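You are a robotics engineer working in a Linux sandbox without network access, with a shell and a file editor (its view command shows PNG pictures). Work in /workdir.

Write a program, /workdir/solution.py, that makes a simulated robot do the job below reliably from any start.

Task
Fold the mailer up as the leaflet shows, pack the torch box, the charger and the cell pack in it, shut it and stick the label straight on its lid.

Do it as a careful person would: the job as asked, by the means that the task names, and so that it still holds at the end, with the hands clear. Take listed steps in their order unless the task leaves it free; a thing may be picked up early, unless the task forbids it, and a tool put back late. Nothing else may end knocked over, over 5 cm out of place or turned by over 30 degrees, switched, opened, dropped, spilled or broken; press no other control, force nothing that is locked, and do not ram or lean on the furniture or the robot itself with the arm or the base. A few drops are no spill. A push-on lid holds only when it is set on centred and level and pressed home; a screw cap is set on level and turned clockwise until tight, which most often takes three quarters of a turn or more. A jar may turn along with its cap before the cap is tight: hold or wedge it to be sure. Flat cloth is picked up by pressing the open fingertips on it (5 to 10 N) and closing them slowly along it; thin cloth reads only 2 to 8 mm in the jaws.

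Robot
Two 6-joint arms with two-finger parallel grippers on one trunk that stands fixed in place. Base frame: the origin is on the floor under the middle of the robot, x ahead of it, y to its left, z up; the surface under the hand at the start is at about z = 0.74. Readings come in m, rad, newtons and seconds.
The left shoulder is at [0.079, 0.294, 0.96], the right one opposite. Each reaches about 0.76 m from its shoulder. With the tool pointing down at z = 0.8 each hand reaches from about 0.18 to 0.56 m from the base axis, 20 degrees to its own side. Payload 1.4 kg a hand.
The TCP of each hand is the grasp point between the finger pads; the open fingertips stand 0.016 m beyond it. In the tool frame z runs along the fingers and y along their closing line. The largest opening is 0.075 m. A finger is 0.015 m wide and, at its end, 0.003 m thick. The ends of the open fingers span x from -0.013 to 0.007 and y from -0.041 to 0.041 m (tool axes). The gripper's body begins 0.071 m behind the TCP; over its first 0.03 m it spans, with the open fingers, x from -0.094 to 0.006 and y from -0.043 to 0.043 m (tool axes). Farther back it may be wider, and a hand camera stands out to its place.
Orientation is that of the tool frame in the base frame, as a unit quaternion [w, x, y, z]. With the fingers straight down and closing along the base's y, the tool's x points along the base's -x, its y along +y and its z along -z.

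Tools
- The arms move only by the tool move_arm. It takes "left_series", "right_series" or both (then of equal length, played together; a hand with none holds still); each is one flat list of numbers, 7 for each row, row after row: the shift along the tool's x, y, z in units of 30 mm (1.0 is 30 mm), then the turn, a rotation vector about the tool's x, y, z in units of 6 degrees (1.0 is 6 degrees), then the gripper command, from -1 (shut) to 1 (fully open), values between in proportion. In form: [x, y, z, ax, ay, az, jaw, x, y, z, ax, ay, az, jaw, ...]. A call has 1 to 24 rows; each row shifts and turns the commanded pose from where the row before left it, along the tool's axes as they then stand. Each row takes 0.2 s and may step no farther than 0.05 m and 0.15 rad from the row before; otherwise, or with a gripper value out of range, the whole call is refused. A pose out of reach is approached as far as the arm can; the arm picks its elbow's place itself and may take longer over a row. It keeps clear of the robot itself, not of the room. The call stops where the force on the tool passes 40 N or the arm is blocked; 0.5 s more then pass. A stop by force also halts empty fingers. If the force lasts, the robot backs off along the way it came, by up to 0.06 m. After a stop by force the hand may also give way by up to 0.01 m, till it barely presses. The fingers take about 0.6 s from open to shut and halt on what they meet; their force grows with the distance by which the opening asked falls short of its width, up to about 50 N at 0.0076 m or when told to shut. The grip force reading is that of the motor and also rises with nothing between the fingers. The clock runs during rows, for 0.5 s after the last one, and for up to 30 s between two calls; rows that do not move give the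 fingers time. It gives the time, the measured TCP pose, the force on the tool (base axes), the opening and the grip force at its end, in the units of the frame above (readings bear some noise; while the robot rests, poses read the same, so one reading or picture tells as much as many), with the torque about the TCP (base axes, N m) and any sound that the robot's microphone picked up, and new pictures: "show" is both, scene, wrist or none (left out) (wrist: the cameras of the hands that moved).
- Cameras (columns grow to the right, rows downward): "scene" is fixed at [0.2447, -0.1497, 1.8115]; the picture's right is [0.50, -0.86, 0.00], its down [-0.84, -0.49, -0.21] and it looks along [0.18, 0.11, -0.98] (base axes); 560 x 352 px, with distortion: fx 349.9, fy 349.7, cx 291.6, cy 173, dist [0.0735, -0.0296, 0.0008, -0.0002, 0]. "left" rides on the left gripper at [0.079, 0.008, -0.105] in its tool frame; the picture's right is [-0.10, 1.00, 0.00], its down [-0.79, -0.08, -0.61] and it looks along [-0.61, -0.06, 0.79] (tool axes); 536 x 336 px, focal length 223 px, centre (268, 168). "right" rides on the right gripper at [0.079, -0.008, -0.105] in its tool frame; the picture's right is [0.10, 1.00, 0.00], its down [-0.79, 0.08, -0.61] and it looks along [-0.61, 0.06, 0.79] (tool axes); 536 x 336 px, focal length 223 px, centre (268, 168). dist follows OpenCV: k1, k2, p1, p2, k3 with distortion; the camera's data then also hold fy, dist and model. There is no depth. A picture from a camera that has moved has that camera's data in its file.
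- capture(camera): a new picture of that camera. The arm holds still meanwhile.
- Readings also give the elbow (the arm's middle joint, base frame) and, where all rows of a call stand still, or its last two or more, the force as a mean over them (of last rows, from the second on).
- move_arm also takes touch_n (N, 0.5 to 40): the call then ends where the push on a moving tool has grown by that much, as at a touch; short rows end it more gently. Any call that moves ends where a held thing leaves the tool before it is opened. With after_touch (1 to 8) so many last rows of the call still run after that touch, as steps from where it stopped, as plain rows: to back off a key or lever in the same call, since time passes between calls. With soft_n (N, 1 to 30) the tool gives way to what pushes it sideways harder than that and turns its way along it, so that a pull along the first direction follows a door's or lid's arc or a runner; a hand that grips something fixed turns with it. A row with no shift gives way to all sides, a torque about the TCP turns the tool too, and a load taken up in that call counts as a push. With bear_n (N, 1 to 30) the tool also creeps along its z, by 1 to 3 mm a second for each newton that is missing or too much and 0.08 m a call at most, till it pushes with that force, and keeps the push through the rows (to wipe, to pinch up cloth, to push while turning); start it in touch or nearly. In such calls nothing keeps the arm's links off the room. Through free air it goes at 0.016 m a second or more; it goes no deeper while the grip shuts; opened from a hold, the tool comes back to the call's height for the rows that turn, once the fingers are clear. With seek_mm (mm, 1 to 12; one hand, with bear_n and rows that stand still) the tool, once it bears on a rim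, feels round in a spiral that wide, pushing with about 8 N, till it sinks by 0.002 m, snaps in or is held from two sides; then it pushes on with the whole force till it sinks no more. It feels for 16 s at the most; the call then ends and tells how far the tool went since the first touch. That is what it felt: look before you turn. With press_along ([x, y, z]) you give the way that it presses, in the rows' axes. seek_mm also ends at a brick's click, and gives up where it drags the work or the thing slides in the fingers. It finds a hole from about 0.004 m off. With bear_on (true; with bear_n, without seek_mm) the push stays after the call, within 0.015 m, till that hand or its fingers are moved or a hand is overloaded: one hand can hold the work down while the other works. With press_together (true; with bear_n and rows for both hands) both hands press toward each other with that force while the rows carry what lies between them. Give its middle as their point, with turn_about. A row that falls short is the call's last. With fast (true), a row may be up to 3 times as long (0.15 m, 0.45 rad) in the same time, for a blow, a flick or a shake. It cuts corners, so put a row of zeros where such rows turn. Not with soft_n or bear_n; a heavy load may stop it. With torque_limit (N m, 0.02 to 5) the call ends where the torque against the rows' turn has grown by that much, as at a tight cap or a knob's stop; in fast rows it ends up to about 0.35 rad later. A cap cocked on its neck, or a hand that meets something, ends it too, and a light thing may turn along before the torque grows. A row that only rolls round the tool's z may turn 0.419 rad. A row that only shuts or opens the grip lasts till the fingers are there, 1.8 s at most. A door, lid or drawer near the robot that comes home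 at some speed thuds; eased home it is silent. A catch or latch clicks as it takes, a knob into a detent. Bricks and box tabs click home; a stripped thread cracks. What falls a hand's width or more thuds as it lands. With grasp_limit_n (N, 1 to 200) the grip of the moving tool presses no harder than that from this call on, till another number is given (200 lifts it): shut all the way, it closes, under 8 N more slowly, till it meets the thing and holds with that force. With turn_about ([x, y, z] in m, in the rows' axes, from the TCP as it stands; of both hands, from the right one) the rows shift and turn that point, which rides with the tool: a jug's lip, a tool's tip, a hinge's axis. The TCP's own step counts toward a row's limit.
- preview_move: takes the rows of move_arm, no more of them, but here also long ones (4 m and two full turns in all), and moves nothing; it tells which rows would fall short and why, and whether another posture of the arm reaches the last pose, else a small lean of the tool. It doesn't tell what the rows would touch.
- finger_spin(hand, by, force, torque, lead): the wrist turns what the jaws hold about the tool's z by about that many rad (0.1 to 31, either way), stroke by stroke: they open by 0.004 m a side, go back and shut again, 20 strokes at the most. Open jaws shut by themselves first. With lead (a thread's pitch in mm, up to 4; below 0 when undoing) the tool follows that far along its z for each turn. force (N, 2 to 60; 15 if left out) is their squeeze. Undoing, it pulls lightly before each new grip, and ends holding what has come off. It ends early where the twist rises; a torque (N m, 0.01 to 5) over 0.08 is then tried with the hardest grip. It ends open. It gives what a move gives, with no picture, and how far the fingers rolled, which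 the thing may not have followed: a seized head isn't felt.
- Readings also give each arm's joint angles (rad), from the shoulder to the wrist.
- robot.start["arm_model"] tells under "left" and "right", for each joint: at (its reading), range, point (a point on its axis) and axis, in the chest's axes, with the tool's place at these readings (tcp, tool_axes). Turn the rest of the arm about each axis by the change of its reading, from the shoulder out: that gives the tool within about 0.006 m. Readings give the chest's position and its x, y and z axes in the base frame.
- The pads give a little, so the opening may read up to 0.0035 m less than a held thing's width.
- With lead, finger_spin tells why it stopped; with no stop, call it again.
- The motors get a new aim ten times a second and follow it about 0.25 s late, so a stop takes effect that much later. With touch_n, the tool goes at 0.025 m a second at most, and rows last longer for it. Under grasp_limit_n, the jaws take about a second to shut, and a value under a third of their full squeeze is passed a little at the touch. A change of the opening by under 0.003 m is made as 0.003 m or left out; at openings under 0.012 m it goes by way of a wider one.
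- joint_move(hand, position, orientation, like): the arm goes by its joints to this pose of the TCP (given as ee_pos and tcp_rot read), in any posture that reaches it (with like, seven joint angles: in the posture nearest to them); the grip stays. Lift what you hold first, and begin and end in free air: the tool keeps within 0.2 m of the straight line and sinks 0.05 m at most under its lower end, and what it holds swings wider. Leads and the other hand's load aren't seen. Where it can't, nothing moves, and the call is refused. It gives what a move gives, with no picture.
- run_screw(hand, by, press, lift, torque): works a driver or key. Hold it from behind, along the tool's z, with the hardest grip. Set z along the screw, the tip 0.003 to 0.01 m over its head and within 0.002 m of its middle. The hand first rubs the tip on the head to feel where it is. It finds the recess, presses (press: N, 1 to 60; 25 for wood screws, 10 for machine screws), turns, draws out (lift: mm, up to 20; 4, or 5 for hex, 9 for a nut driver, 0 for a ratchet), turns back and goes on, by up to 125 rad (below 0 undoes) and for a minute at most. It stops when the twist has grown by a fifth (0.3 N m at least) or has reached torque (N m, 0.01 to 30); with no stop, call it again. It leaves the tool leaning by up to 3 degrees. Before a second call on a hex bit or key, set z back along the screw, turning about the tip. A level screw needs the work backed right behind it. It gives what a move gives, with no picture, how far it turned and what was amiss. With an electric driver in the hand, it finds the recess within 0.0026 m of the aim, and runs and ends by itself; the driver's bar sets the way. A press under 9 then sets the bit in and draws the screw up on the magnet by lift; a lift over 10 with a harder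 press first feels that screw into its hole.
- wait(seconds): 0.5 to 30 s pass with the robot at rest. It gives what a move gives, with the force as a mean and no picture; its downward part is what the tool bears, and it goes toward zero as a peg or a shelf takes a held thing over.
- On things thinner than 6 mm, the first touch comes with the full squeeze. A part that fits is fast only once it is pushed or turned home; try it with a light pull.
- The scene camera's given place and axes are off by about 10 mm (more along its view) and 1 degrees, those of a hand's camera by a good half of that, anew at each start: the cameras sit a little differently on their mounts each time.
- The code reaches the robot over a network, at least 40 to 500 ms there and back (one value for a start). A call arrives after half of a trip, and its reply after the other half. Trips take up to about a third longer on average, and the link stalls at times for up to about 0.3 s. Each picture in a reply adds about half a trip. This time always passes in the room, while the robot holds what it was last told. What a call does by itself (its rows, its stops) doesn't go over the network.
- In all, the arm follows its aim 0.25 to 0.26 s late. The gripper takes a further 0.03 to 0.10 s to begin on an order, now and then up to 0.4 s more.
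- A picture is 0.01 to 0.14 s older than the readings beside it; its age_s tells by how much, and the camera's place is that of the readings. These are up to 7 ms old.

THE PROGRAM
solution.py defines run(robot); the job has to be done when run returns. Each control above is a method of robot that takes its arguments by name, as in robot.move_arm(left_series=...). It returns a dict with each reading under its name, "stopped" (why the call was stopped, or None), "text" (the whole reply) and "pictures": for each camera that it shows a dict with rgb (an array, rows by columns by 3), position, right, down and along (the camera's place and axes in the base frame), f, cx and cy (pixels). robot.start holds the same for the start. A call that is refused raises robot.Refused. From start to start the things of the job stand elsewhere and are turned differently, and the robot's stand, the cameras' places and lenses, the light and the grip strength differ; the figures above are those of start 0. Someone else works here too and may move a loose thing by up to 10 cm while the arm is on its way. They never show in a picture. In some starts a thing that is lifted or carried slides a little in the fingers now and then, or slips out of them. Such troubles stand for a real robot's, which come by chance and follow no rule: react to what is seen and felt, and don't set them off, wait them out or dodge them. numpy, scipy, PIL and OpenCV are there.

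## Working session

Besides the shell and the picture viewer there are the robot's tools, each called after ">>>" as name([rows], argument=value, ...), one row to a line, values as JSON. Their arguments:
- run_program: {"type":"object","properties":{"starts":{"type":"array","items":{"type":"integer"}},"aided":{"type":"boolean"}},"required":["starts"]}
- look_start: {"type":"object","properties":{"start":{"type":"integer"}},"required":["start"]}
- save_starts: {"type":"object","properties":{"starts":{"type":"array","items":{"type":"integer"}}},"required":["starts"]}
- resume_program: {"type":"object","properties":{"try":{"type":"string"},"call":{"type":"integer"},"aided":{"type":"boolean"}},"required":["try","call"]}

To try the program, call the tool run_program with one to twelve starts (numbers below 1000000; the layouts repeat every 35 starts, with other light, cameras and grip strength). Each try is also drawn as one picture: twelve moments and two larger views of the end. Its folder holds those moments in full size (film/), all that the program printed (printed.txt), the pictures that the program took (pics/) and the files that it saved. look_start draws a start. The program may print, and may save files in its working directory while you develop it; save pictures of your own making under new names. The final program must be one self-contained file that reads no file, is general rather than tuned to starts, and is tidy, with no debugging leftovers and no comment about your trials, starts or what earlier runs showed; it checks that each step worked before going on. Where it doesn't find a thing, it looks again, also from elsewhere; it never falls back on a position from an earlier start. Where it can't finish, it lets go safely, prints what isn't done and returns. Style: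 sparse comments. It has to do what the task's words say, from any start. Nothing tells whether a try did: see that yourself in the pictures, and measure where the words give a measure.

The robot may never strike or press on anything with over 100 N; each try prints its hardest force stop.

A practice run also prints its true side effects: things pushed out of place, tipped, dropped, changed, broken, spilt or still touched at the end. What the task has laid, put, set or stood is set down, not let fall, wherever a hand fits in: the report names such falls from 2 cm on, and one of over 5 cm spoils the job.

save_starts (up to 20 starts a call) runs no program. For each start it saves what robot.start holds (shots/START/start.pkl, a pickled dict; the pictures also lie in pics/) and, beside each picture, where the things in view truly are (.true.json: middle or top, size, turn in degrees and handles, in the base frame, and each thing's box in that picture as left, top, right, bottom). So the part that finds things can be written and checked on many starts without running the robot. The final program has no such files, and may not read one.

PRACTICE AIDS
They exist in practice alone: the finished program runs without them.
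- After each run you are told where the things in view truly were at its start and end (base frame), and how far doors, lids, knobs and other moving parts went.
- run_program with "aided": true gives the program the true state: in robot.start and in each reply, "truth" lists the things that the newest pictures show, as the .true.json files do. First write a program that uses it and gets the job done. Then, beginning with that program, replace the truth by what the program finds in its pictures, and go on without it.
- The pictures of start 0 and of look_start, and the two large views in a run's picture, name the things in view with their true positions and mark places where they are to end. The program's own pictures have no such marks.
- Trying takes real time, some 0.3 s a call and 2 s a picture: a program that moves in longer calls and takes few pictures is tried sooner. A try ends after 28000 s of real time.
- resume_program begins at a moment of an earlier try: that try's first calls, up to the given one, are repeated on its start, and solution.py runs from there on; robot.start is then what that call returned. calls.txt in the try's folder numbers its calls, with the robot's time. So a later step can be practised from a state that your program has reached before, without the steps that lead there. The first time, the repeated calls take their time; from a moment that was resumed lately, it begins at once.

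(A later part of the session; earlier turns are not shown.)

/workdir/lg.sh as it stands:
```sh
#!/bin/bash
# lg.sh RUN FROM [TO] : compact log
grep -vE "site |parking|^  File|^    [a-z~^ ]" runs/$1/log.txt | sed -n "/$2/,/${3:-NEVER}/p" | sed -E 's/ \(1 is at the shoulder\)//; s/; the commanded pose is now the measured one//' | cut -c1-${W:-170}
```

```bash
cd /workdir && cat see.py eyes.py
```

```text
SLOTS = [np.array(box(87.5, 93, 19, 45)) * [a, b] / 1000 for a in (-1, 1) for b in (-1, 1)]


def rim(spacing=0.007):
    """Points along the panels' edges: place, way out, panel, and whether they border a slot."""
    out = []
    loops = [(k, PANELS[name][3][:, :2], 1) for k, name in enumerate(NAMES)] + [(0, slot, -1) for slot in SLOTS]
    for k, loop, sign in loops:
        for a, b in zip(loop, np.roll(loop, -1, 0)):
            n, normal = int(norm(b - a) / spacing), unit([b[1] - a[1], a[0] - b[0], 0])
            normal *= sign * np.sign(normal[:2] @ (a - loop.mean(0)))
            out += [[*(a + (b - a) * (i + 0.5) / n), 0.0015, *normal, k, sign < 0] for i in range(n)]
    out = np.array(out)
    return out[:, :3], out[:, 3:6], out[:, 6].astype(int), out[:, 7] > 0


def lineage(name):
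    return [name] + lineage(PANELS[name][0]) if name else []


RIM, RIM_OUT, RIM_PANEL, RIM_SLOT = rim()
CARRIES = np.array([[hinge in lineage(name) for hinge in NAMES] for name in NAMES])
WINDING = np.sign(np.cross(CORNERS, np.roll(CORNERS, -1, 1))[..., 2].sum(1))
HINGE_POINTS, HINGE_AXES = (np.array([panel[k] for panel in PANELS.values()]) for k in (1, 2))


def turned(F, v):
    return np.einsum('nij,nj->ni', F[:, :3, :3], v)


def strike(G, rays, which=slice(None)):
    """The depth at which each ray meets each panel; G holds the panels' frames as the camera sees them."""
    G = G[which]
    V = CORNERS[which] @ G[:, :3, :3].transpose(0, 2, 1) + G[:, None, :3, 3]
    height = (V[:, 0] * G[:, :3, 2]).sum(1)
    sides = np.cross(V, np.roll(V, -1, 1)) * (np.sign(height) * WINDING[which])[:, None, None]
    inside = (np.float32(sides.reshape(-1, 3)) @ rays.T).reshape(len(G), 8, -1).min(1) >= 0
    return np.where(inside, np.float32(height[:, None]) / (np.float32(G[:, :3, 2]) @ rays.T + 1e-9), np.inf)


def colour_cast(picture):
    """log(red / blue) of grey things."""
    rgb = cv2.GaussianBlur(np.float32(picture['rgb']) + 1, (0, 0), 1.5)
    hue = np.log(rgb[..., 0] / rgb[..., 2])[rgb.mean(2) > 70]
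    low = np.percentile(hue, 15)
    return np.median(hue[(hue > low - 0.1) & (hue < low + 0.17)])


def pose_of(picture):
    U, _, V = np.linalg.svd(np.c_[picture['right'], picture['down'], picture['along']])
    return frame(picture['position'], U @ V)


class Shot:
    """A picture whose camera stands at T; `arms` are balls that may hide things in it."""

    def __init__(self, picture, T, cast, arms=()):
        self.T, self.rgb, self.cast, self.far = T, np.float32(picture['rgb']) + 1, cast, T[2, 3] > 1.4
        self.f, self.centre = vec(picture['f'], picture.get('fy', picture['f'])), vec(picture['cx'], picture['cy']) - 0.5
        self.dist = vec(*picture.get('dist', [0] * 5))
        self.soft = cv2.GaussianBlur(self.rgb, (0, 0), 0.8)
        self.light = self.rgb.mean(2)
        self.tan = self.rgb[..., 0] - self.rgb[..., 2] * np.float32(np.exp(cast))
        self.hue = np.log(self.soft[..., 0] / self.soft[..., 2]) - np.float32(cast)
        self.card = np.float32((self.hue > 0.22) & (self.hue < 0.8) & (self.light > 20))
        self.arms = np.zeros(self.light.shape, np.uint8)
        for ball in arms:
            c = apply(inv(T), ball[:3])
            if c[2] > 2.2 * ball[3] and norm(c[:2]) < 1.6 * c[2]:
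                cv2.circle(self.arms, tuple(int(v) for v in self.pixel(c)), int(self.f[0] * (ball[3] + 0.003) / c[2]) + 1, 1, -1)
        dark = np.uint8(self.soft.mean(2) < 0.55 * np.percentile(self.light, 60)) * (self.card == 0)
        self.hidden = np.float32(cv2.morphologyEx(dark, cv2.MORPH_OPEN, np.ones((5, 5))) | self.arms) * (1 - self.card)

    def pixel(self, c):
        x = c[..., :2] / np.maximum(c[..., 2:], 0.005)
        k1, k2, p1, p2, _ = self.dist
        r, a, b = np.minimum((x * x).sum(-1, keepdims=True), 2), x[..., :1], x[..., 1:]
        skew = np.concatenate([2 * p1 * a * b + p2 * (r + 2 * a * a), p1 * (r + 2 * b * b) + 2 * p2 * a * b], -1)
        return (x * (1 + k1 * r + k2 * r * r) + skew) * self.f + self.centre

    def project(self, X):
        return self.pixel(apply(inv(self.T), X))

    def rays(self, px):
        K = vec([self.f[0], 0, self.centre[0]], [0, self.f[1], self.centre[1]], [0, 0, 1])
        x = cv2.undistortPoints(np.reshape(px, (-1, 1, 2)).astype(float), K, self.dist)[:, 0]
        return np.float32(np.c_[x, np.ones(len(x))])

    def ground(self, px, z):
        """Where pixels meet the level z."""
        d = self.rays(px) @ self.T[:3, :3].T
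        return self.T[:3, 3] + d * ((z - self.T[2, 3]) / np.minimum(d[:, 2:], -0.02))

    def sample(self, image, px, outside=np.nan):
        px = np.float32(px).reshape(len(px), -1, 2)
        return cv2.remap(np.float32(image), px, None, cv2.INTER_LINEAR, borderValue=outside)

    def grid(self, F):
        """Rays round the mailer: whether each shows card (1), something else (-1) or an arm (0), and how bright."""
        size = np.array(self.light.shape[::-1])
        px = np.clip(self.project(np.vstack([apply(T, c) for T, c in zip(F, CORNERS)])), 0, size - 1)
        low, high = px.min(0), px.max(0)
        low, high = np.maximum(low - 0.3 * (high - low) - 10, 0), np.minimum(high + 0.3 * (high - low) + 10, size - 1)
        step = max(2, int(np.sqrt(np.prod(high - low) / 4500)))
        px = np.mgrid[int(low[0]):int(high[0]):step, int(low[1]):int(high[1]):step].reshape(2, -1)
        vote = cv2.blur(2 * self.card - 1 + self.hidden, (step, step))[px[1], px[0]]
        keep = (np.abs(vote) > 0.05) | (np.arange(len(vote)) == 0)
        return self.rays(px.T[keep]), vote[keep], np.log(cv2.blur(self.light, (step, step))[px[1], px[0]][keep])

    def edges(self, G):
        """The rim points in view: panel, place, pixel, normal in the picture, and whether no card lies behind."""
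        P = G[RIM_PANEL]
        X, out, up = turned(P, RIM) + P[:, :3, 3], turned(P, RIM_OUT), P[:, :3, 2]
        facing = -(up * X).sum(1) / norm(X, axis=1)
        X = X + up * (0.0015 * np.sign(facing) * np.where((out * X).sum(1) < 0, 0.5, 1))[:, None]
        px, size = self.pixel(X), np.array(self.light.shape[::-1])
        i = np.flatnonzero((np.abs(facing) > 0.12) & (X[:, 2] > 0.03) & (px > 4).all(1) & (px < size - 5).all(1))
        if not len(i):
            return i, X[i], px[i], px[i], i > 0
        X, out, up, px, panel = X[i], out[i], up[i], px[i], RIM_PANEL[i]
        along = self.pixel(X + 0.001 * np.cross(up, out)) - px
        normal = along[:, ::-1] * [1, -1] / norm(along, axis=1, keepdims=True)
        normal *= np.sign((normal * (self.pixel(X + 0.001 * out) - px)).sum(1, keepdims=True))
        inner, outer = (strike(G, self.rays(px + normal * s)) for s in (-2, 3))
        free = np.isinf(outer.min(0)) | RIM_SLOT[i]
        behind = G[outer.argmin(0)]
        apart = np.abs(((X - behind[:, :3, 3]) * behind[:, :3, 2]).sum(1) - 0.0015) > 0.008
        creased = np.abs((behind[:, :3, 2] * up).sum(1)) < 0.9
        keep = (inner.argmin(0) == panel) & np.isfinite(inner.min(0)) & (free | (apart | creased) & (outer.min(0) > X[:, 2] - 0.008))
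        return panel[keep], X[keep], px[keep], normal[keep], free[keep]

    def seek(self, px, normal, free, span):
        """How far along its normal each edge lies in the picture, and how much to trust that."""
        s = np.arange(-span - 5, span + 5.1, 0.5)
        line = px[:, None] + s[:, None] * normal[:, None]
        beside = normal[:, None, ::-1] * [1, -1]
        tan, light = (sum(self.sample(image, line + k * beside) for k in (-1, 0, 1)) / 3 for image in (self.tan, self.light))
        card, clear = self.sample(self.card, line, 0), 1 - self.sample(self.hidden, line, 1)

        def at(a, k):
            return a[:, 10 + k:a.shape[1] - 10 + k]
        outline = (at(tan, -3) - at(tan, 3)) / (0.38 * at(light, -6)) * at(card, -5) * at(clear, 6) * at(clear, 10)
        outline *= at(tan, 5) < 0.6 * at(tan, -5)
        shade = 2 * np.abs(np.log(at(light, -3) / at(light, 3))) * at(card, -6) * at(card, 8)
        strength = np.nan_to_num(np.where(free[:, None], outline, shade))
        peak = (strength[:, 1:-1] >= strength[:, :-2]) & (strength[:, 1:-1] >= strength[:, 2:])
        score = np.minimum(strength[:, 1:-1], 0.6) * peak * np.exp(-0.7 * (s[11:-11] / span) ** 2)
        j, n = score.argmax(1) + 1, np.arange(len(px))
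        a, b, c = strength[n, j - 1], strength[n, j], strength[n, j + 1]
        trust = np.where(free, b > 0.4, 0.3 * (b > 0.22)) * (score.max(1) > 0)
        return s[j + 10] + 0.25 * (a - c) / np.minimum(a - 2 * b + c, -1e-6), trust


class Fit:
    """Fits the mailer to pictures. Unknowns: its shift and turn, each hinge (rad), and each camera's twist."""
    SIZE = 3 + len(NAMES)

    def __init__(self, shots, M, angles, doubt):
        self.shots, self.M0, self.doubt = shots, M, doubt
        self.angles0 = np.array([angles.get(name, 0) for name in NAMES])
        self.x = np.zeros(len(doubt))
        self.grids = [shot.grid(frames(M, angles)) for shot in shots]

    def mailer(self, x=None):
        x = self.x if x is None else x
        return self.M0 @ flat(*x[:3], 0), dict(zip(NAMES, self.angles0 + deg(x[3:self.SIZE])))

    def views(self, x):
        F = frames(*self.mailer(x))
        return [inv(shot.T @ twist(t)) @ F for shot, t in zip(self.shots, x[self.SIZE:].reshape(-1, 6))]

    def likeness(self, depths):
        """Card is to be covered, and each panel evenly lit."""
        total = 0
        for depth, (_, vote, light) in zip(depths, self.grids):
            hit = np.isfinite(depth.min(0))
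            on = hit & (vote > 0.7)
            panel, light = depth[:, on].argmin(0), light[on]
            mean = np.bincount(panel, light, len(NAMES)) / np.maximum(np.bincount(panel, None, len(NAMES)), 1)
            total += vote[hit].sum() - 0.6 * np.minimum((light - mean[panel]) ** 2 / 0.09, 1).sum()
        return total

    def scan(self, k, scale):
        """Tries one unknown over its range."""
        moved = CARRIES[:, k - 3] if 3 <= k < self.SIZE else slice(None)
        depths = [strike(G, grid[0]) for G, grid in zip(self.views(self.x), self.grids)]
        best = (-np.inf, 0)
        for value in self.x[k] + np.linspace(-2.4, 2.4, 13) * scale * self.doubt[k]:
            x = np.where(np.arange(len(self.x)) == k, value, self.x)
            for depth, G, grid in zip(depths, self.views(x), self.grids):
                depth[moved] = strike(G, grid[0], moved)
            best = max(best, (self.likeness(depths) - 2 * (value / self.doubt[k]) ** 2, value))
        self.x[k] = best[1]

    def refine(self, span):
        """One Gauss-Newton round on the edges found within `span` pixels."""
        rows, offsets, trusts, self.support = [], [], [], []
        for n, (shot, G) in enumerate(zip(self.shots, self.views(self.x))):
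            panel, X, px, normal, free = shot.edges(G)
            if not len(panel):
                continue
            offset, trust = shot.seek(px, normal, free, span)
            slope = np.stack([((shot.pixel(X + 1e-4 * e) - px) * normal).sum(1) for e in np.eye(3)], 1) / 1e-4
            moment = np.cross(X, slope)
            M = inv(shot.T @ twist(self.x[self.SIZE + 6 * n:])) @ self.mailer()[0]
            axes = np.vstack([M[:3, 2], turned(G, HINGE_AXES)])
            points = np.vstack([M[:3, 3], turned(G, HINGE_POINTS) + G[:, :3, 3]])
            J = np.zeros((len(X), len(self.x)))
            J[:, :2] = slope @ M[:3, :2]
            J[:, 2:self.SIZE] = moment @ axes.T + slope @ np.cross(points, axes).T
            J[:, 3:self.SIZE] *= CARRIES[panel]
            J[:, self.SIZE + 6 * n:][:, :6] = -np.c_[slope, moment]
            rows.append(J), offsets.append(offset), trusts.append(trust)
            self.support.append(((trust == 1) & (np.abs(offset) < 1.5))[free & (shot.sample(shot.hidden, px + 4 * normal)[:, 0] < 0.1)])
        prior = np.diag(np.maximum(self.doubt, 1e-6) ** -2.)
        self.H, step = 0 * prior, np.zeros(len(self.x))
        if rows:
            J, offset, trust = np.vstack(rows), np.concatenate(offsets), np.concatenate(trusts)
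            for width in np.geomspace(span / 2, max(0.5, span / 5), 6):
                weight = 0.25 * trust / (1 + ((offset - J @ step) / width) ** 2) ** 2 / width ** 2
                self.H = J.T @ (J * weight[:, None])
                step = np.linalg.solve(self.H + prior, J.T @ (weight * offset) - prior @ self.x)
        self.x += step
        self.error = np.sqrt(np.diag(np.linalg.inv(self.H + prior)))

    def solve(self):
        coarse = np.r_[0.003, 0.003, 0.02, [0.08] * len(NAMES), ([0.1] * 3 + [0.03] * 3) * len(self.shots)]
        for scale in (1, 0.5, 0.25):
            for k in np.flatnonzero(self.doubt * scale > coarse / 2):
                self.scan(k, scale)
        for span in (12, 8, 5, 3, 3):
            self.refine(span)
        support = np.concatenate(self.support + [np.zeros(1)])
        self.found, self.quality = support.sum(), support.mean()
        return self


def slab(width, length, *heights):
    return [(a * width / 2000, b * length / 2000, z / 1000) for a in (-1, 1) for b in (-1, 1) for z in heights]


SHAPE = {'torch box': vec(*slab(40, 72, 0, 26)), 'cell pack': vec(*slab(36, 52, 0, 24)),
         'charger': vec(*slab(32, 80, 9), *slab(26, 78, 22)), 'label': vec(*slab(95, 95, 0))}
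WAYS = np.c_[np.cos(np.arange(24) * np.pi / 12), np.sin(np.arange(24) * np.pi / 12)]


def colour_mask(shot, name):
    if name == 'torch box':
        return (shot.hue < -0.25) & (shot.light > 25)
    if name == 'cell pack':
        blue = np.where((shot.hue > 0.45) & (shot.light > 25), shot.soft[..., 2] * np.exp(shot.cast / 2) / shot.soft[..., 1], 1)
        _, labels = cv2.connectedComponents(np.uint8(blue < (0.57 if shot.far else 0.68)))
        return np.isin(labels, labels[blue < 0.55]) & (labels > 0)
    light = np.where(shot.hidden > 0, np.median(shot.light[shot.hidden == 0]), shot.light)
    small = np.uint8(np.minimum(cv2.resize(light, None, fx=0.25, fy=0.25, interpolation=cv2.INTER_AREA), 255))
    ground = cv2.resize(cv2.medianBlur(small, 21 if shot.far else 45), light.shape[::-1])
    return (shot.light > (1.17 if name == 'charger' else 1.23) * ground) & (np.abs(shot.hue) < 0.2) & (shot.arms == 0)


def patches(mask, reach):
    """The pixels of each group of marks; single specks are left out."""
    _, labels, stats, _ = cv2.connectedComponentsWithStats(np.uint8(mask))
    mask = mask & (stats[labels, cv2.CC_STAT_AREA] > 3)
    _, labels, stats, _ = cv2.connectedComponentsWithStats(cv2.dilate(np.uint8(mask), np.ones((reach, reach))))
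    return [np.argwhere((labels == k) & mask)[:, ::-1] for k in np.flatnonzero(stats[:, cv2.CC_STAT_AREA] > 50)[1:]]


def sightings(shot, name, level, far_end):
    """Each patch that may be the thing, standing at `level`: its misfit (m) and place, best first."""
    shape, found, (rows, columns) = SHAPE[name], [], shot.light.shape
    top = shape[shape[:, 2] == shape[:, 2].max()]
    ahead = shot.ground(np.mgrid[1:rows:2, 1:columns:2][::-1].reshape(2, -1).T, level)[:, 0]
< truncated lines 275-336 >
....045] for s in np.linspace(0, 1, 6)]
            arms += [*balls[:2 * len(FINGER_BALLS)]] if h == camera else [*balls, *upper]
        picture = self.picture(camera)
        return Shot(picture, self.eye(camera, pose_of(picture)), self.cast[camera], arms)

    def plan_view(self, shot, image, outside=0):
        """A picture laid out on the table's grid."""
        X = np.dstack([PLAN, np.full(PLAN.shape[:2], TABLE)])
        return shot.sample(image, np.where(apply(inv(shot.T), X)[..., 2:] > 0.02, shot.project(X), -9), outside)

    def find_blank(self):
        """Searches the whole table for the flat blank."""
        shot = self.shot('scene')
        votes = self.plan_view(shot, 2 * shot.card - 1 + shot.hidden)
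        offers = []
        for yaw in rad(np.arange(0, 360, 5)):
            mask = np.zeros((161, 161), np.float32)
            for outline in OUTLINES:
                cv2.fillConvexPoly(mask, np.int32(np.round(outline @ rot(EZ * yaw)[1::-1, :2].T / PLAN_STEP + 80)), 1)
            _, score, _, (j, i) = cv2.minMaxLoc(cv2.filter2D(votes, -1, mask, borderType=cv2.BORDER_CONSTANT))
            offers.append((score / mask.sum(), *PLAN[i, j], yaw))
        score, *place = max(offers)
        fit = Fit([shot], flat(*place), {}, np.r_[0.003, 0.003, 0.02, np.zeros(len(NAMES) + 6)]).solve()
        self.say('blank', score, fit.found, fit.quality)  #d
        if score < 0.3:
            raise Stuck('the flat mailer is not in view')
        self.M, self.angle = fit.mailer()

    def find_leaflet(self):
        shot = self.shot('scene')
        light = self.plan_view(shot, shot.light * (1 - shot.arms))
        level = np.median(light[(light > 0) & (np.abs(PLAN - [0.55, 0.1]) < [0.12, 0.5]).all(-1)])
        bright = np.uint8((light > 1.3 * level) & (np.abs(PLAN - [0.72, 0.08]) < [0.15, 0.45]).all(-1))
        bright = cv2.morphologyEx(cv2.morphologyEx(bright, cv2.MORPH_OPEN, np.ones((2, 2))), cv2.MORPH_CLOSE, np.ones((5, 5)))
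        n, labels, stats, _ = cv2.connectedComponentsWithStats(bright)
        boards = [k for k in range(1, n) if stats[k, cv2.CC_STAT_WIDTH] * PLAN_STEP > 0.25]
        if boards:
            board = labels == max(boards, key=lambda k: stats[k, cv2.CC_STAT_AREA])
            self.foot = np.percentile(PLAN[board.argmax(0)[board.any(0)], 0, 0], 25)
        self.things['leaflet'] = flat(self.foot + SIZE['leaflet'][0] / 2, 0, 0)

    def tour(self, hand, seed, count=12):
        """Poses that show the blank to a hand's camera and differ in all joints."""
        rng = np.random.default_rng(seed)
        corners, offers = apply(self.M, CORNERS.reshape(-1, 3)), []
        for _ in range(20000):
            place = rng.uniform([0.27, -0.15, 0.85], [0.52, 0.45, 0.98]) * [1, SIDE[hand], 1]
            T = frame(place, ori(-SIDE[hand] * rng.uniform(-40, 110), rng.uniform(-10, 55), rng.uniform(-60, 60)))
            eye = T @ self.mount[hand]
            c = apply(inv(eye), corners)
            if (eye[0, 3] > 0.22 and (np.abs(c[:, :2]) < c[:, 2:] * [1.1, 0.7]).all(1).mean() > 0.5
                    and self.reach(hand, T) > 0.035 and self.room(hand, [T], 0.075)[0] > 0.02):
                offers.append((ik(hand, T)[0] * [2, 2, 2, 1, 1, 0.7], T))
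                if len(offers) == 150:
                    break
        chosen = offers[:1]
        while len(chosen) < min(count, len(offers)):
            chosen.append(max(offers, key=lambda a: min(norm(a[0] - b[0]) for b in chosen)))
        q = chosen[0][0]
        while chosen:
            q, T = chosen.pop(int(np.argmin([norm(a[0] - q) for a in chosen])))
            yield T

    def sight(self, hand, T):
        """Measures where a hand's camera is, against the blank."""
        self.travel(hand, T, 0.075, exact=False)
        shot = self.shot(hand)
        fit = Fit([shot], self.M, {}, np.r_[np.zeros(Fit.SIZE), [0.02] * 3, [0.06] * 3]).solve()
        self.say('sight', fit.found, fit.quality, quiet=True)  #d
        if fit.quality < 0.68 or fit.found < 50:
            return []
        scatter = np.linalg.inv(fit.H[-6:, -6:] + 100 * np.eye(6)) + np.diag([0.0008 ** 2] * 3 + [0.003 ** 2] * 3)
        return [(hand, pose_of(self.picture(hand)), shot.T @ twist(fit.x[-6:]), np.linalg.cholesky(np.linalg.inv(scatter)).T)]

    def calibrate(self):
        views = []
        for seed in range(5):
            for hand in HANDS:
                if sum(view[0] == hand for view in views) < 9:
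                    for T in self.tour(hand, seed):
                        views += self.sight(hand, T)
                    self.stand_off(hand)
                    before = self.M
                    self.find_blank()
                    if spread(before, self.M) > 0.003:
                        views = []
                    else:
                        self.M = before
            if all(sum(view[0] == hand for view in views) >= 9 for hand in HANDS):
                break
        else:
            raise Stuck('the hand cameras do not see the blank well enough')

        def misfit(z):
            for hand, part in zip(HANDS, z[3:].reshape(2, 18)):
                flaws = FLAW_MEAN * np.where(np.arange(18) == 9, SIDE[hand], 1) + FLAW_DOUBT * part
                self.flaws[hand], self.tweak[hand] = flaws[:12], flaws[12:]
            D = self.M @ flat(*z[:3] * 0.03, 0) @ inv(self.M)
            return np.concatenate([W @ untwist(inv(D @ T) @ self.eye(hand, given)) for hand, given, T, W in views] + [z])
        z = least_squares(misfit, least_squares(misfit, np.zeros(39), max_nfev=3).x, loss='soft_l1', f_scale=2, ftol=1e-3).x
        residual = misfit(z)
        self.say('calibrated', len(views), residual[:-39].std(), *[deg(self.flaws[h][:6]) for h in HANDS])  #d
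        self.M = self.M @ flat(*z[:3] * 0.03, 0)
        self.cmd = {h: self.pose(h) for h in HANDS}
        self.tweak['scene'] = Fit([self.shot('scene')], self.M, {}, np.r_[np.zeros(Fit.SIZE), [0.01] * 3, [0.017] * 3]).solve().x[-6:]

    def note_table(self):
        """Adds what the scene picture shows of the bare table."""
        shot = self.shot('scene')
        light, hue = self.plan_view(shot, shot.soft.mean(2) * (1 - shot.arms)), self.plan_view(shot, shot.hue)
        level = np.median(light[(light > 0) & (np.abs(PLAN - [0.5, 0]) < [0.15, 0.45]).all(-1)])
        shade = np.log(np.maximum(light, 1) / level)
        even = cv2.morphologyEx(shade, cv2.MORPH_GRADIENT, np.ones((3, 3))) < 0.16
        self.bare |= even & (np.abs(shade) < 0.4) & (np.abs(hue) < 0.16) | (self.plan_view(shot, shot.card) > 0.5)

    def spot(self, name, cameras, within=1):
        """Where the pictures of this moment show a thing, if they do, within some way of where it was."""
        offers = []
        for camera in cameras:
            shot = self.shot(camera)
            for misfit, P in sightings(shot, *(('label', TABLE + 0.075) if name == 'feeder' else (name, TABLE)), self.foot - 0.006):
                if name == 'feeder':
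                    P = flat(*P[:2, 3], (heading(P) + np.pi / 4) % (np.pi / 2) - 0.75 * np.pi) @ frame(EY * LABEL_OFFSET)
                if name != 'feeder' and block_gap(vec([*P[:2, 3], TABLE + 0.01, 0]), self.things['feeder'], SIZE['feeder'])[0] < 0:
                    continue
                away = norm(P[:2, 3] - self.things[name][:2, 3]) if name in self.things else 0.05
                doubts = sum(k == name and norm(P[:2, 3] - p) < 0.04 for k, p in self.mirages)
                if away < within and misfit < np.interp(away, [0.02, 0.04, 0.14, 0.2], [0.0045, 0.0028, 0.0028, 0.002]):
                    offers.append((misfit + 0.01 * min(away, 0.3) + 0.002 * norm(shot.T[:3, 3] - P[:3, 3]) + 0.002 * doubts, P))
        return min(offers, key=lambda o: o[0])[1] if offers else None

    def stand_off(self, hand):
        if hand != self.holder and not len(self.load[hand]) and spread(self.cmd[hand], aside(hand)) > 0.01:
            self.travel(hand, aside(hand), exact=False)

    def find(self, name):
        """Looks for a thing, from other places too if need be."""
        side = 1 if name in ('torch box', 'charger') else -1
        if name in self.things:
            side = np.sign(self.things[name][1, 3])
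        views = [(y, turn) for way in (side, -side) for y, turn in way * vec([0.36, 0], [0.12, 30], [0.4, -40], [0.02, -20])]
        for k, (y, turn) in enumerate([(0, 0)] + views):
            hand = 'left' if y > 0 else 'right'
            if y and hand != self.holder and not len(self.load[hand]):
                if abs(y) < 0.2:
                    self.stand_off(OTHER[hand])
                self.travel(hand, frame([0.33, y, 0.96], ori(turn, 10)), 0.075, exact=False)
            P = self.spot(name, ('scene', hand) if y else CAMERAS, 0.15 if k < 2 else 1)
            if P is not None:
                self.say('found', name, P, self.off(name, P))  #d
                self.things[name] = P
                self.wall = min(self.wall, P[1, 3] - 0.11)
                return P
            self.record('miss', CAMERAS, name=name)  #d
        raise Stuck(f'the {name} is nowhere to be seen')

    def survey(self):
        for hand in HANDS:
            self.stand_off(hand)
        self.find_blank()
        self.find_leaflet()
        if not self.recall():  #d
            self.calibrate()  #D
        gauge(self)  #d
        self.find_leaflet()
        self.note_table()
        self.travel('left', frame([0.22, 0.54, 0.98], ori(50)), exact=False)
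        self.travel('right', frame([0.33, -0.05, 0.96], ori(30)), exact=False)
        self.note_table()
        self.record('survey', CAMERAS)  #d
        for name in ('feeder',) + ITEMS:
            self.find(name)
        self.level = TABLE + 0.005

    def look(self, cameras=CAMERAS, shift=6, **expected):
        """Fits the mailer to new pictures. It may have shifted by some mm; for hinges, give (angle, doubt) in degrees."""
        shots = [self.shot(camera) for camera in cameras]
        self.angle.update({name: angle for name, (angle, _) in expected.items()})
        hinges = [rad(expected[name][1] if name in expected else 3 * (abs(self.angle[name]) > 3)) for name in NAMES]
        eyes = [[0.0005] * 3 + [0.001] * 3 if shot.far else [0.0015] * 3 + [0.006] * 3 for shot in shots]
        self.record('look', cameras, shift=shift, expected=expected)  #d
        fit = Fit(shots, self.M, self.angle, np.r_[vec(1, 1, 7) * shift / 1000, hinges, np.ravel(eyes)]).solve()
        self.M, self.angle = fit.mailer()
        self.judge(fit)  #d
        return fit
```

```bash
cd /workdir && tail -22 see.py; head -42 eyes.py; W=190 ./lg.sh 103_start4 '== front'
```

```text
    beyond = cv2.resize(np.uint8(ahead > far_end).reshape(rows // 2, -1), (columns, rows)) * (name in ('charger', 'label'))
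    for patch in patches(colour_mask(shot, name) & (beyond == 0), 2 if shot.far or name == 'label' else 5):
        px = np.float32(cv2.convexHull(np.int32(patch))[:, 0])
        (x, y), sides, _ = cv2.minAreaRect(np.float32(shot.ground(px, level + shape[:, 2].mean())[:, :2]))
        if not (0.6 < max(sides) / np.ptp(shape[:, 1]) < 2.2 and min(sides) > 0.5 * np.ptp(shape[:, 0]) and 0.15 < x < far_end and abs(y) < 0.66):
            continue
        extent = px @ WAYS.T
        ends = px[extent.argmax(0)]
        clear = shot.sample(shot.arms | beyond, ends + 3 * WAYS, 1)[:, 0] < 0.5
        if clear.sum() < 13:
            continue

        def misfit(p):
            off, lit = ((shot.project(apply(flat(*p[:3], level), s)) @ WAYS.T).max(0) + p[3] - extent.max(0) for s in (shape, top))
            if name == 'charger':
                off = 0.15 * off + 0.85 * np.clip(0, lit, off)
            return np.r_[np.where(clear, off, np.minimum(off, 0)), 1.5 * (p[3] + 0.4)]
        best = min((least_squares(misfit, [x, y, yaw, 0], x_scale=[0.001, 0.001, 0.03, 1], loss='soft_l1', max_nfev=15)
                    for yaw in (0, 1, 2)), key=lambda o: o.cost)
        P = flat(*best.x[:3], level)
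        found.append((np.sqrt(np.mean(best.fun ** 2)) * apply(inv(shot.T), P[:3, 3])[2] / shot.f[0], P))
    return sorted(found, key=lambda f: f[0])


CAMERAS = ('scene', 'left', 'right')
FLAW_MEAN = vec(*[0] * 9, 0.009, -0.011, 0, *[0] * 6)
FLAW_DOUBT = vec(*[0.03] * 6, *[0.003] * 3, *[0.008] * 3, *[0.007] * 3, *[0.012] * 3)
LABEL_OFFSET = 0.0235
PLAN_STEP = 0.004
PLAN = np.mgrid[0.05:1.0:PLAN_STEP, -0.7:0.75:PLAN_STEP].transpose(1, 2, 0)


def untwist(T):
    return np.r_[T[:3, 3], rotvec(T[:3, :3])]


class Eyes(Room):
    """Calibrates the arms and cameras on the flat blank, and finds things."""

    def __init__(self, robot):
        super().__init__(robot)
        self.cast = {c: colour_cast(self.picture(c)) for c in CAMERAS}
        self.mount = {h: inv(self.reading(h)) @ pose_of(self.picture(h)) for h in HANDS}
        self.tweak = {c: np.zeros(6) for c in CAMERAS}
        self.bare, self.foot, self.mirages, self.holder = np.zeros(PLAN.shape[:2], bool), 0.7, [], None

    def picture(self, camera):
        if camera not in self.pictures:
            self.pictures[camera] = self.robot.capture(camera=camera)['pictures'][camera]
        return self.pictures[camera]

    def eye(self, camera, given):
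        """Where a camera truly is."""
        if camera in HANDS:
            given = self.truly(camera, given @ inv(self.mount[camera])) @ self.mount[camera]
        return given @ twist(self.tweak[camera])

    def shot(self, camera):
        arms = []
        for h in HANDS:
            balls = body(h, self.pose(h), self.width(h))
            upper = [[*(shoulder(h) + s * (balls[-1, :3] - shoulder(h))), 0.045] for s in np.linspace(0, 1, 6)]
            arms += [*balls[:2 * len(FINGER_BALLS)]] if h == camera else [*balls, *upper]
        picture = self.picture(camera)
== front #257 t=425 real=929 cpu=36
   ! #259 left hand : row 1 (row 1: joint 4 at its end; short by 0.006 m and 0.052 rad)
   ! #260 left hand : row 1 (row 1: joint 4 at its end; short by 0.003 m and 0.035 rad)
#262 B l tip -52 69 21 F -2 -2 2 w0.0 | F=90 B=42 eLB=172 wL=14 (370 27 -93)
   look #265 q0.76/225 dM -2 0 0.7
#265 off | F=90 eLB=90 wL=14 (370 27 -93)
#269 F l tip -61 -55 34 F -1 3 0 w0.0 | F=91 B=46 eLF=171 eLB=90 (365 26 -92)
   look #272 q0.81/192 dM 0 0 0.5
#272 off | F=91 eLF=90 eLB=90 (365 26 -92)
#277 taken l tip -63 -62 34 F -1 0 1 w2.6 | F=90 eLF=90 eLB=90 (365 27 -92)
   look #284 q0.85/252 dM 1 -2 0.5
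#284 carried (369 210 -85) l tip -64 -63 36 F 0 0 1 w2.6 | F=89 B=47 eLF=90 eLB=90 wL=14 (383 210 -85)
   ! #287 stopped in row 5 (right hand): the force on the tool passed its limit at 40 N (the readings are from after the stop)
#288 B r tip 54 116 47 F -0 5 4 w0.0 | F=90 B=50 lid=2 eLF=90 eLB=90 wR=112 (383 236 -79)
   look #291 q0.65/160 dM -2 -1 0.2 eRB+87 wR-60
#291 off | F=91 eLF=90 eLB=90 wR=60 (376 216 -85)
#295 B r tip 57 69 18 F 3 -3 1 w0.0 | F=89 B=54 eLF=90 eLB=90 eRB=172 wR=60 (384 217 -84)
   look #298 q0.86/222 dM -1 -1 0.0
#298 off | F=89 eLF=90 eLB=90 eRB=90 (384 217 -84)
#302 F r tip 63 -57 33 F -1 4 0 w0.0 | F=89 eLF=90 eRF=170 eLB=90 eRB=90 (381 218 -86)
   look #305 q0.89/210 dM -0 -2 0.5
#305 off | F=89 eLF=90 eRF=90 eLB=90 eRB=90 wR=60 (382 217 -85)
#305 ears | = (382 217 -85)
== ears #305 t=530 real=1306 cpu=41
   look #312 q0.73/224 dM -1 0 1.2
#312 carried (429 96 -92) l tip -62 -63 36 F -1 3 -0 w2.6 | Lo=2 F=89 B=55 eLF=90 eRF=90 eLB=90 eRB=90 wL=14 floor=2 (441 97 -92)
#316 ear held r tip 96 41 28 F 1 -1 0 w32.6 | Lo=2 F=89 B=53 eLF=90 eRF=90 eRB=90 wR=55 floor=2 (441 97 -92)
   look #320 q0.60/181 dM -0 0 1.3 wR+6
#325 ear held r tip 99 40 26 F 0 1 2 w32.2 | F=89 B=52 eLF=90 eRF=90 eRB=90 wR=54 (440 97 -92)
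   look #329 q0.74/226 dM 1 -0 1.0
#334 ear held r tip 99 41 26 F 2 -1 0 w33.0 | F=89 B=52 eLF=90 eRF=90 eRB=90 wR=57 (440 97 -92)
   look #338 q0.74/203 dM -0 -1 0.4
#342 ear held r tip 97 42 29 F 0 -0 0 w34.1 | F=88 B=50 eLF=90 eRF=90 eRB=90 wR=61 (439 96 -93)
   look #346 q0.75/221 dM -0 -1 0.7
Traceback (most recent call last):
<run_path>.Stuck: could not set the back wall upright
```

```bash
cd /workdir && W=190 ./lg.sh 103_start17 '== front'
```

```text
== front #181 t=312 real=652 cpu=27
   ! #183 left hand : row 1 (row 1: joint 4 at its end; short by 0.004 m and 0.035 rad)
#185 B l tip -54 75 18 F -4 -4 5 w0.0 | F=89 B=29 eLB=172 wL=15 (373 28 -89)
   look #188 q0.82/262 dM 0 -0 0.1
#188 off | F=89 eLB=92 wL=15 (373 29 -89)
#192 F l tip -62 -57 35 F -3 0 -0 w0.0 | F=91 eLF=171 eLB=92 (366 26 -88)
   look #195 q0.82/221 dM 0 0 0.1
#195 off | F=91 eLF=92 eLB=92 (366 26 -88)
#199 taken l tip -63 -61 34 F -0 -1 1 w2.6 | F=90 eLF=92 eLB=92 (366 27 -88)
   look #207 q0.83/318 dM 0 -1 -0.4
#207 carried (389 70 -88) l tip -64 -63 35 F -1 0 2 w2.6 | F=88 B=46 eLF=92 eLB=92 wL=15 (379 73 -87)
   ! #208 right hand : row 18 (row 18: joint 4 at its end; short by 0.009 m and 0.035 rad)
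   ! #210 right hand : row 1 (row 1: joint 4 at its end; short by 0.008 m and 0.017 rad)
#213 B r tip 53 78 18 F 2 -2 4 w0.0 | F=89 B=23 eLF=92 eLB=92 eRB=172 (373 76 -86)
   look #216 q0.80/210 dM 1 1 -0.3
#216 off | F=90 eLF=92 eLB=92 eRB=92 (373 76 -86)
#220 F r tip 61 -54 35 F -0 5 -1 w0.0 | F=90 eLF=92 eRF=171 eLB=92 eRB=92 (370 76 -88)
   look #223 q0.82/199 dM -0 1 0.3
#223 off | F=90 eLF=92 eRF=91 eLB=92 eRB=92 (370 75 -88)
#223 ears | = (370 75 -88)
== ears #223 t=397 real=950 cpu=30
   look #229 q0.85/391 dM 0 1 0.4
#229 carried (450 50 -90) l tip -62 -62 35 F -1 -3 1 w2.6 | F=88 B=38 eLF=92 eRF=91 eLB=92 eRB=92 wL=14 (432 51 -91)
#234 ear held r tip 96 49 29 F -0 -0 0 w2.0 | F=88 B=39 eLF=92 eRF=91 eRB=89 (433 50 -91)
#235 swung r tip 96 32 14 F 1 -0 19 w2.0 | F=90 B=79 eLF=92 eRF=88 eLB=92 eRB=89 floor=2 (434 51 -91)
   look #239 q0.65/138 dM 1 0 -0.2
#239 palm r tip 98 28 11 F 3 1 24 w2.0 | F=90 B=79 eLF=92 eRF=88 eLB=92 eRB=88 floor=2 (434 51 -91)
   look #243 q0.72/247 dM 0 -2 -0.4 eRF+7
#248 ear held r tip 94 42 27 F 0 -1 -0 w2.0 | F=89 B=56 eLF=92 eRF=81 eRB=90 (434 51 -91)
#249 swung r tip 94 35 21 F 3 4 15 w2.3 | F=90 B=75 eLF=92 eRF=79 eLB=92 eRB=89 floor=2 (434 52 -91)
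   look #253 q0.74/156 dM 1 0 0.2
#253 palm r tip 98 32 17 F 2 2 22 w2.3 | F=91 B=74 eLF=92 eRF=79 eLB=92 eRB=89 floor=2 (434 52 -91)
   look #257 q0.76/259 dM 0 -1 -0.2
#260 ear held r tip 95 40 27 F 1 -1 0 w2.0 | F=88 B=56 eLF=92 eRF=77 eRB=91 (434 51 -91)
#261 swung r tip 95 34 21 F 3 2 17 w2.3 | F=91 B=74 eLF=92 eRF=74 eLB=92 eRB=88 floor=3 (435 52 -91)
   look #265 q0.67/146 dM 2 1 -0.1
#265 palm r tip 98 31 17 F 4 0 24 w2.3 | F=91 B=73 eLF=92 eRF=74 eLB=92 eRB=88 floor=2 (435 53 -91)
   look #269 q0.78/265 dM 0 -1 -0.3
#273 ear held r tip 95 41 25 F 1 -2 1 w2.0 | F=88 B=56 eLF=92 eRF=73 eRB=90 (436 52 -91)
#274 swung r tip 97 31 18 F 7 0 21 w2.6 | F=91 B=78 eLF=92 eRF=66 eLB=92 eRB=86 floor=3 (437 52 -92)
   look #278 q0.68/140 dM 1 1 -0.0 F-4 eRF+7
#278 palm r tip 99 29 16 F 7 -0 26 w2.6 | = (437 52 -92)
   look #282 q0.72/243 dM -1 -1 -0.4 eRF-5
Traceback (most recent call last):
<run_path>.Stuck: could not set the back wall upright
```

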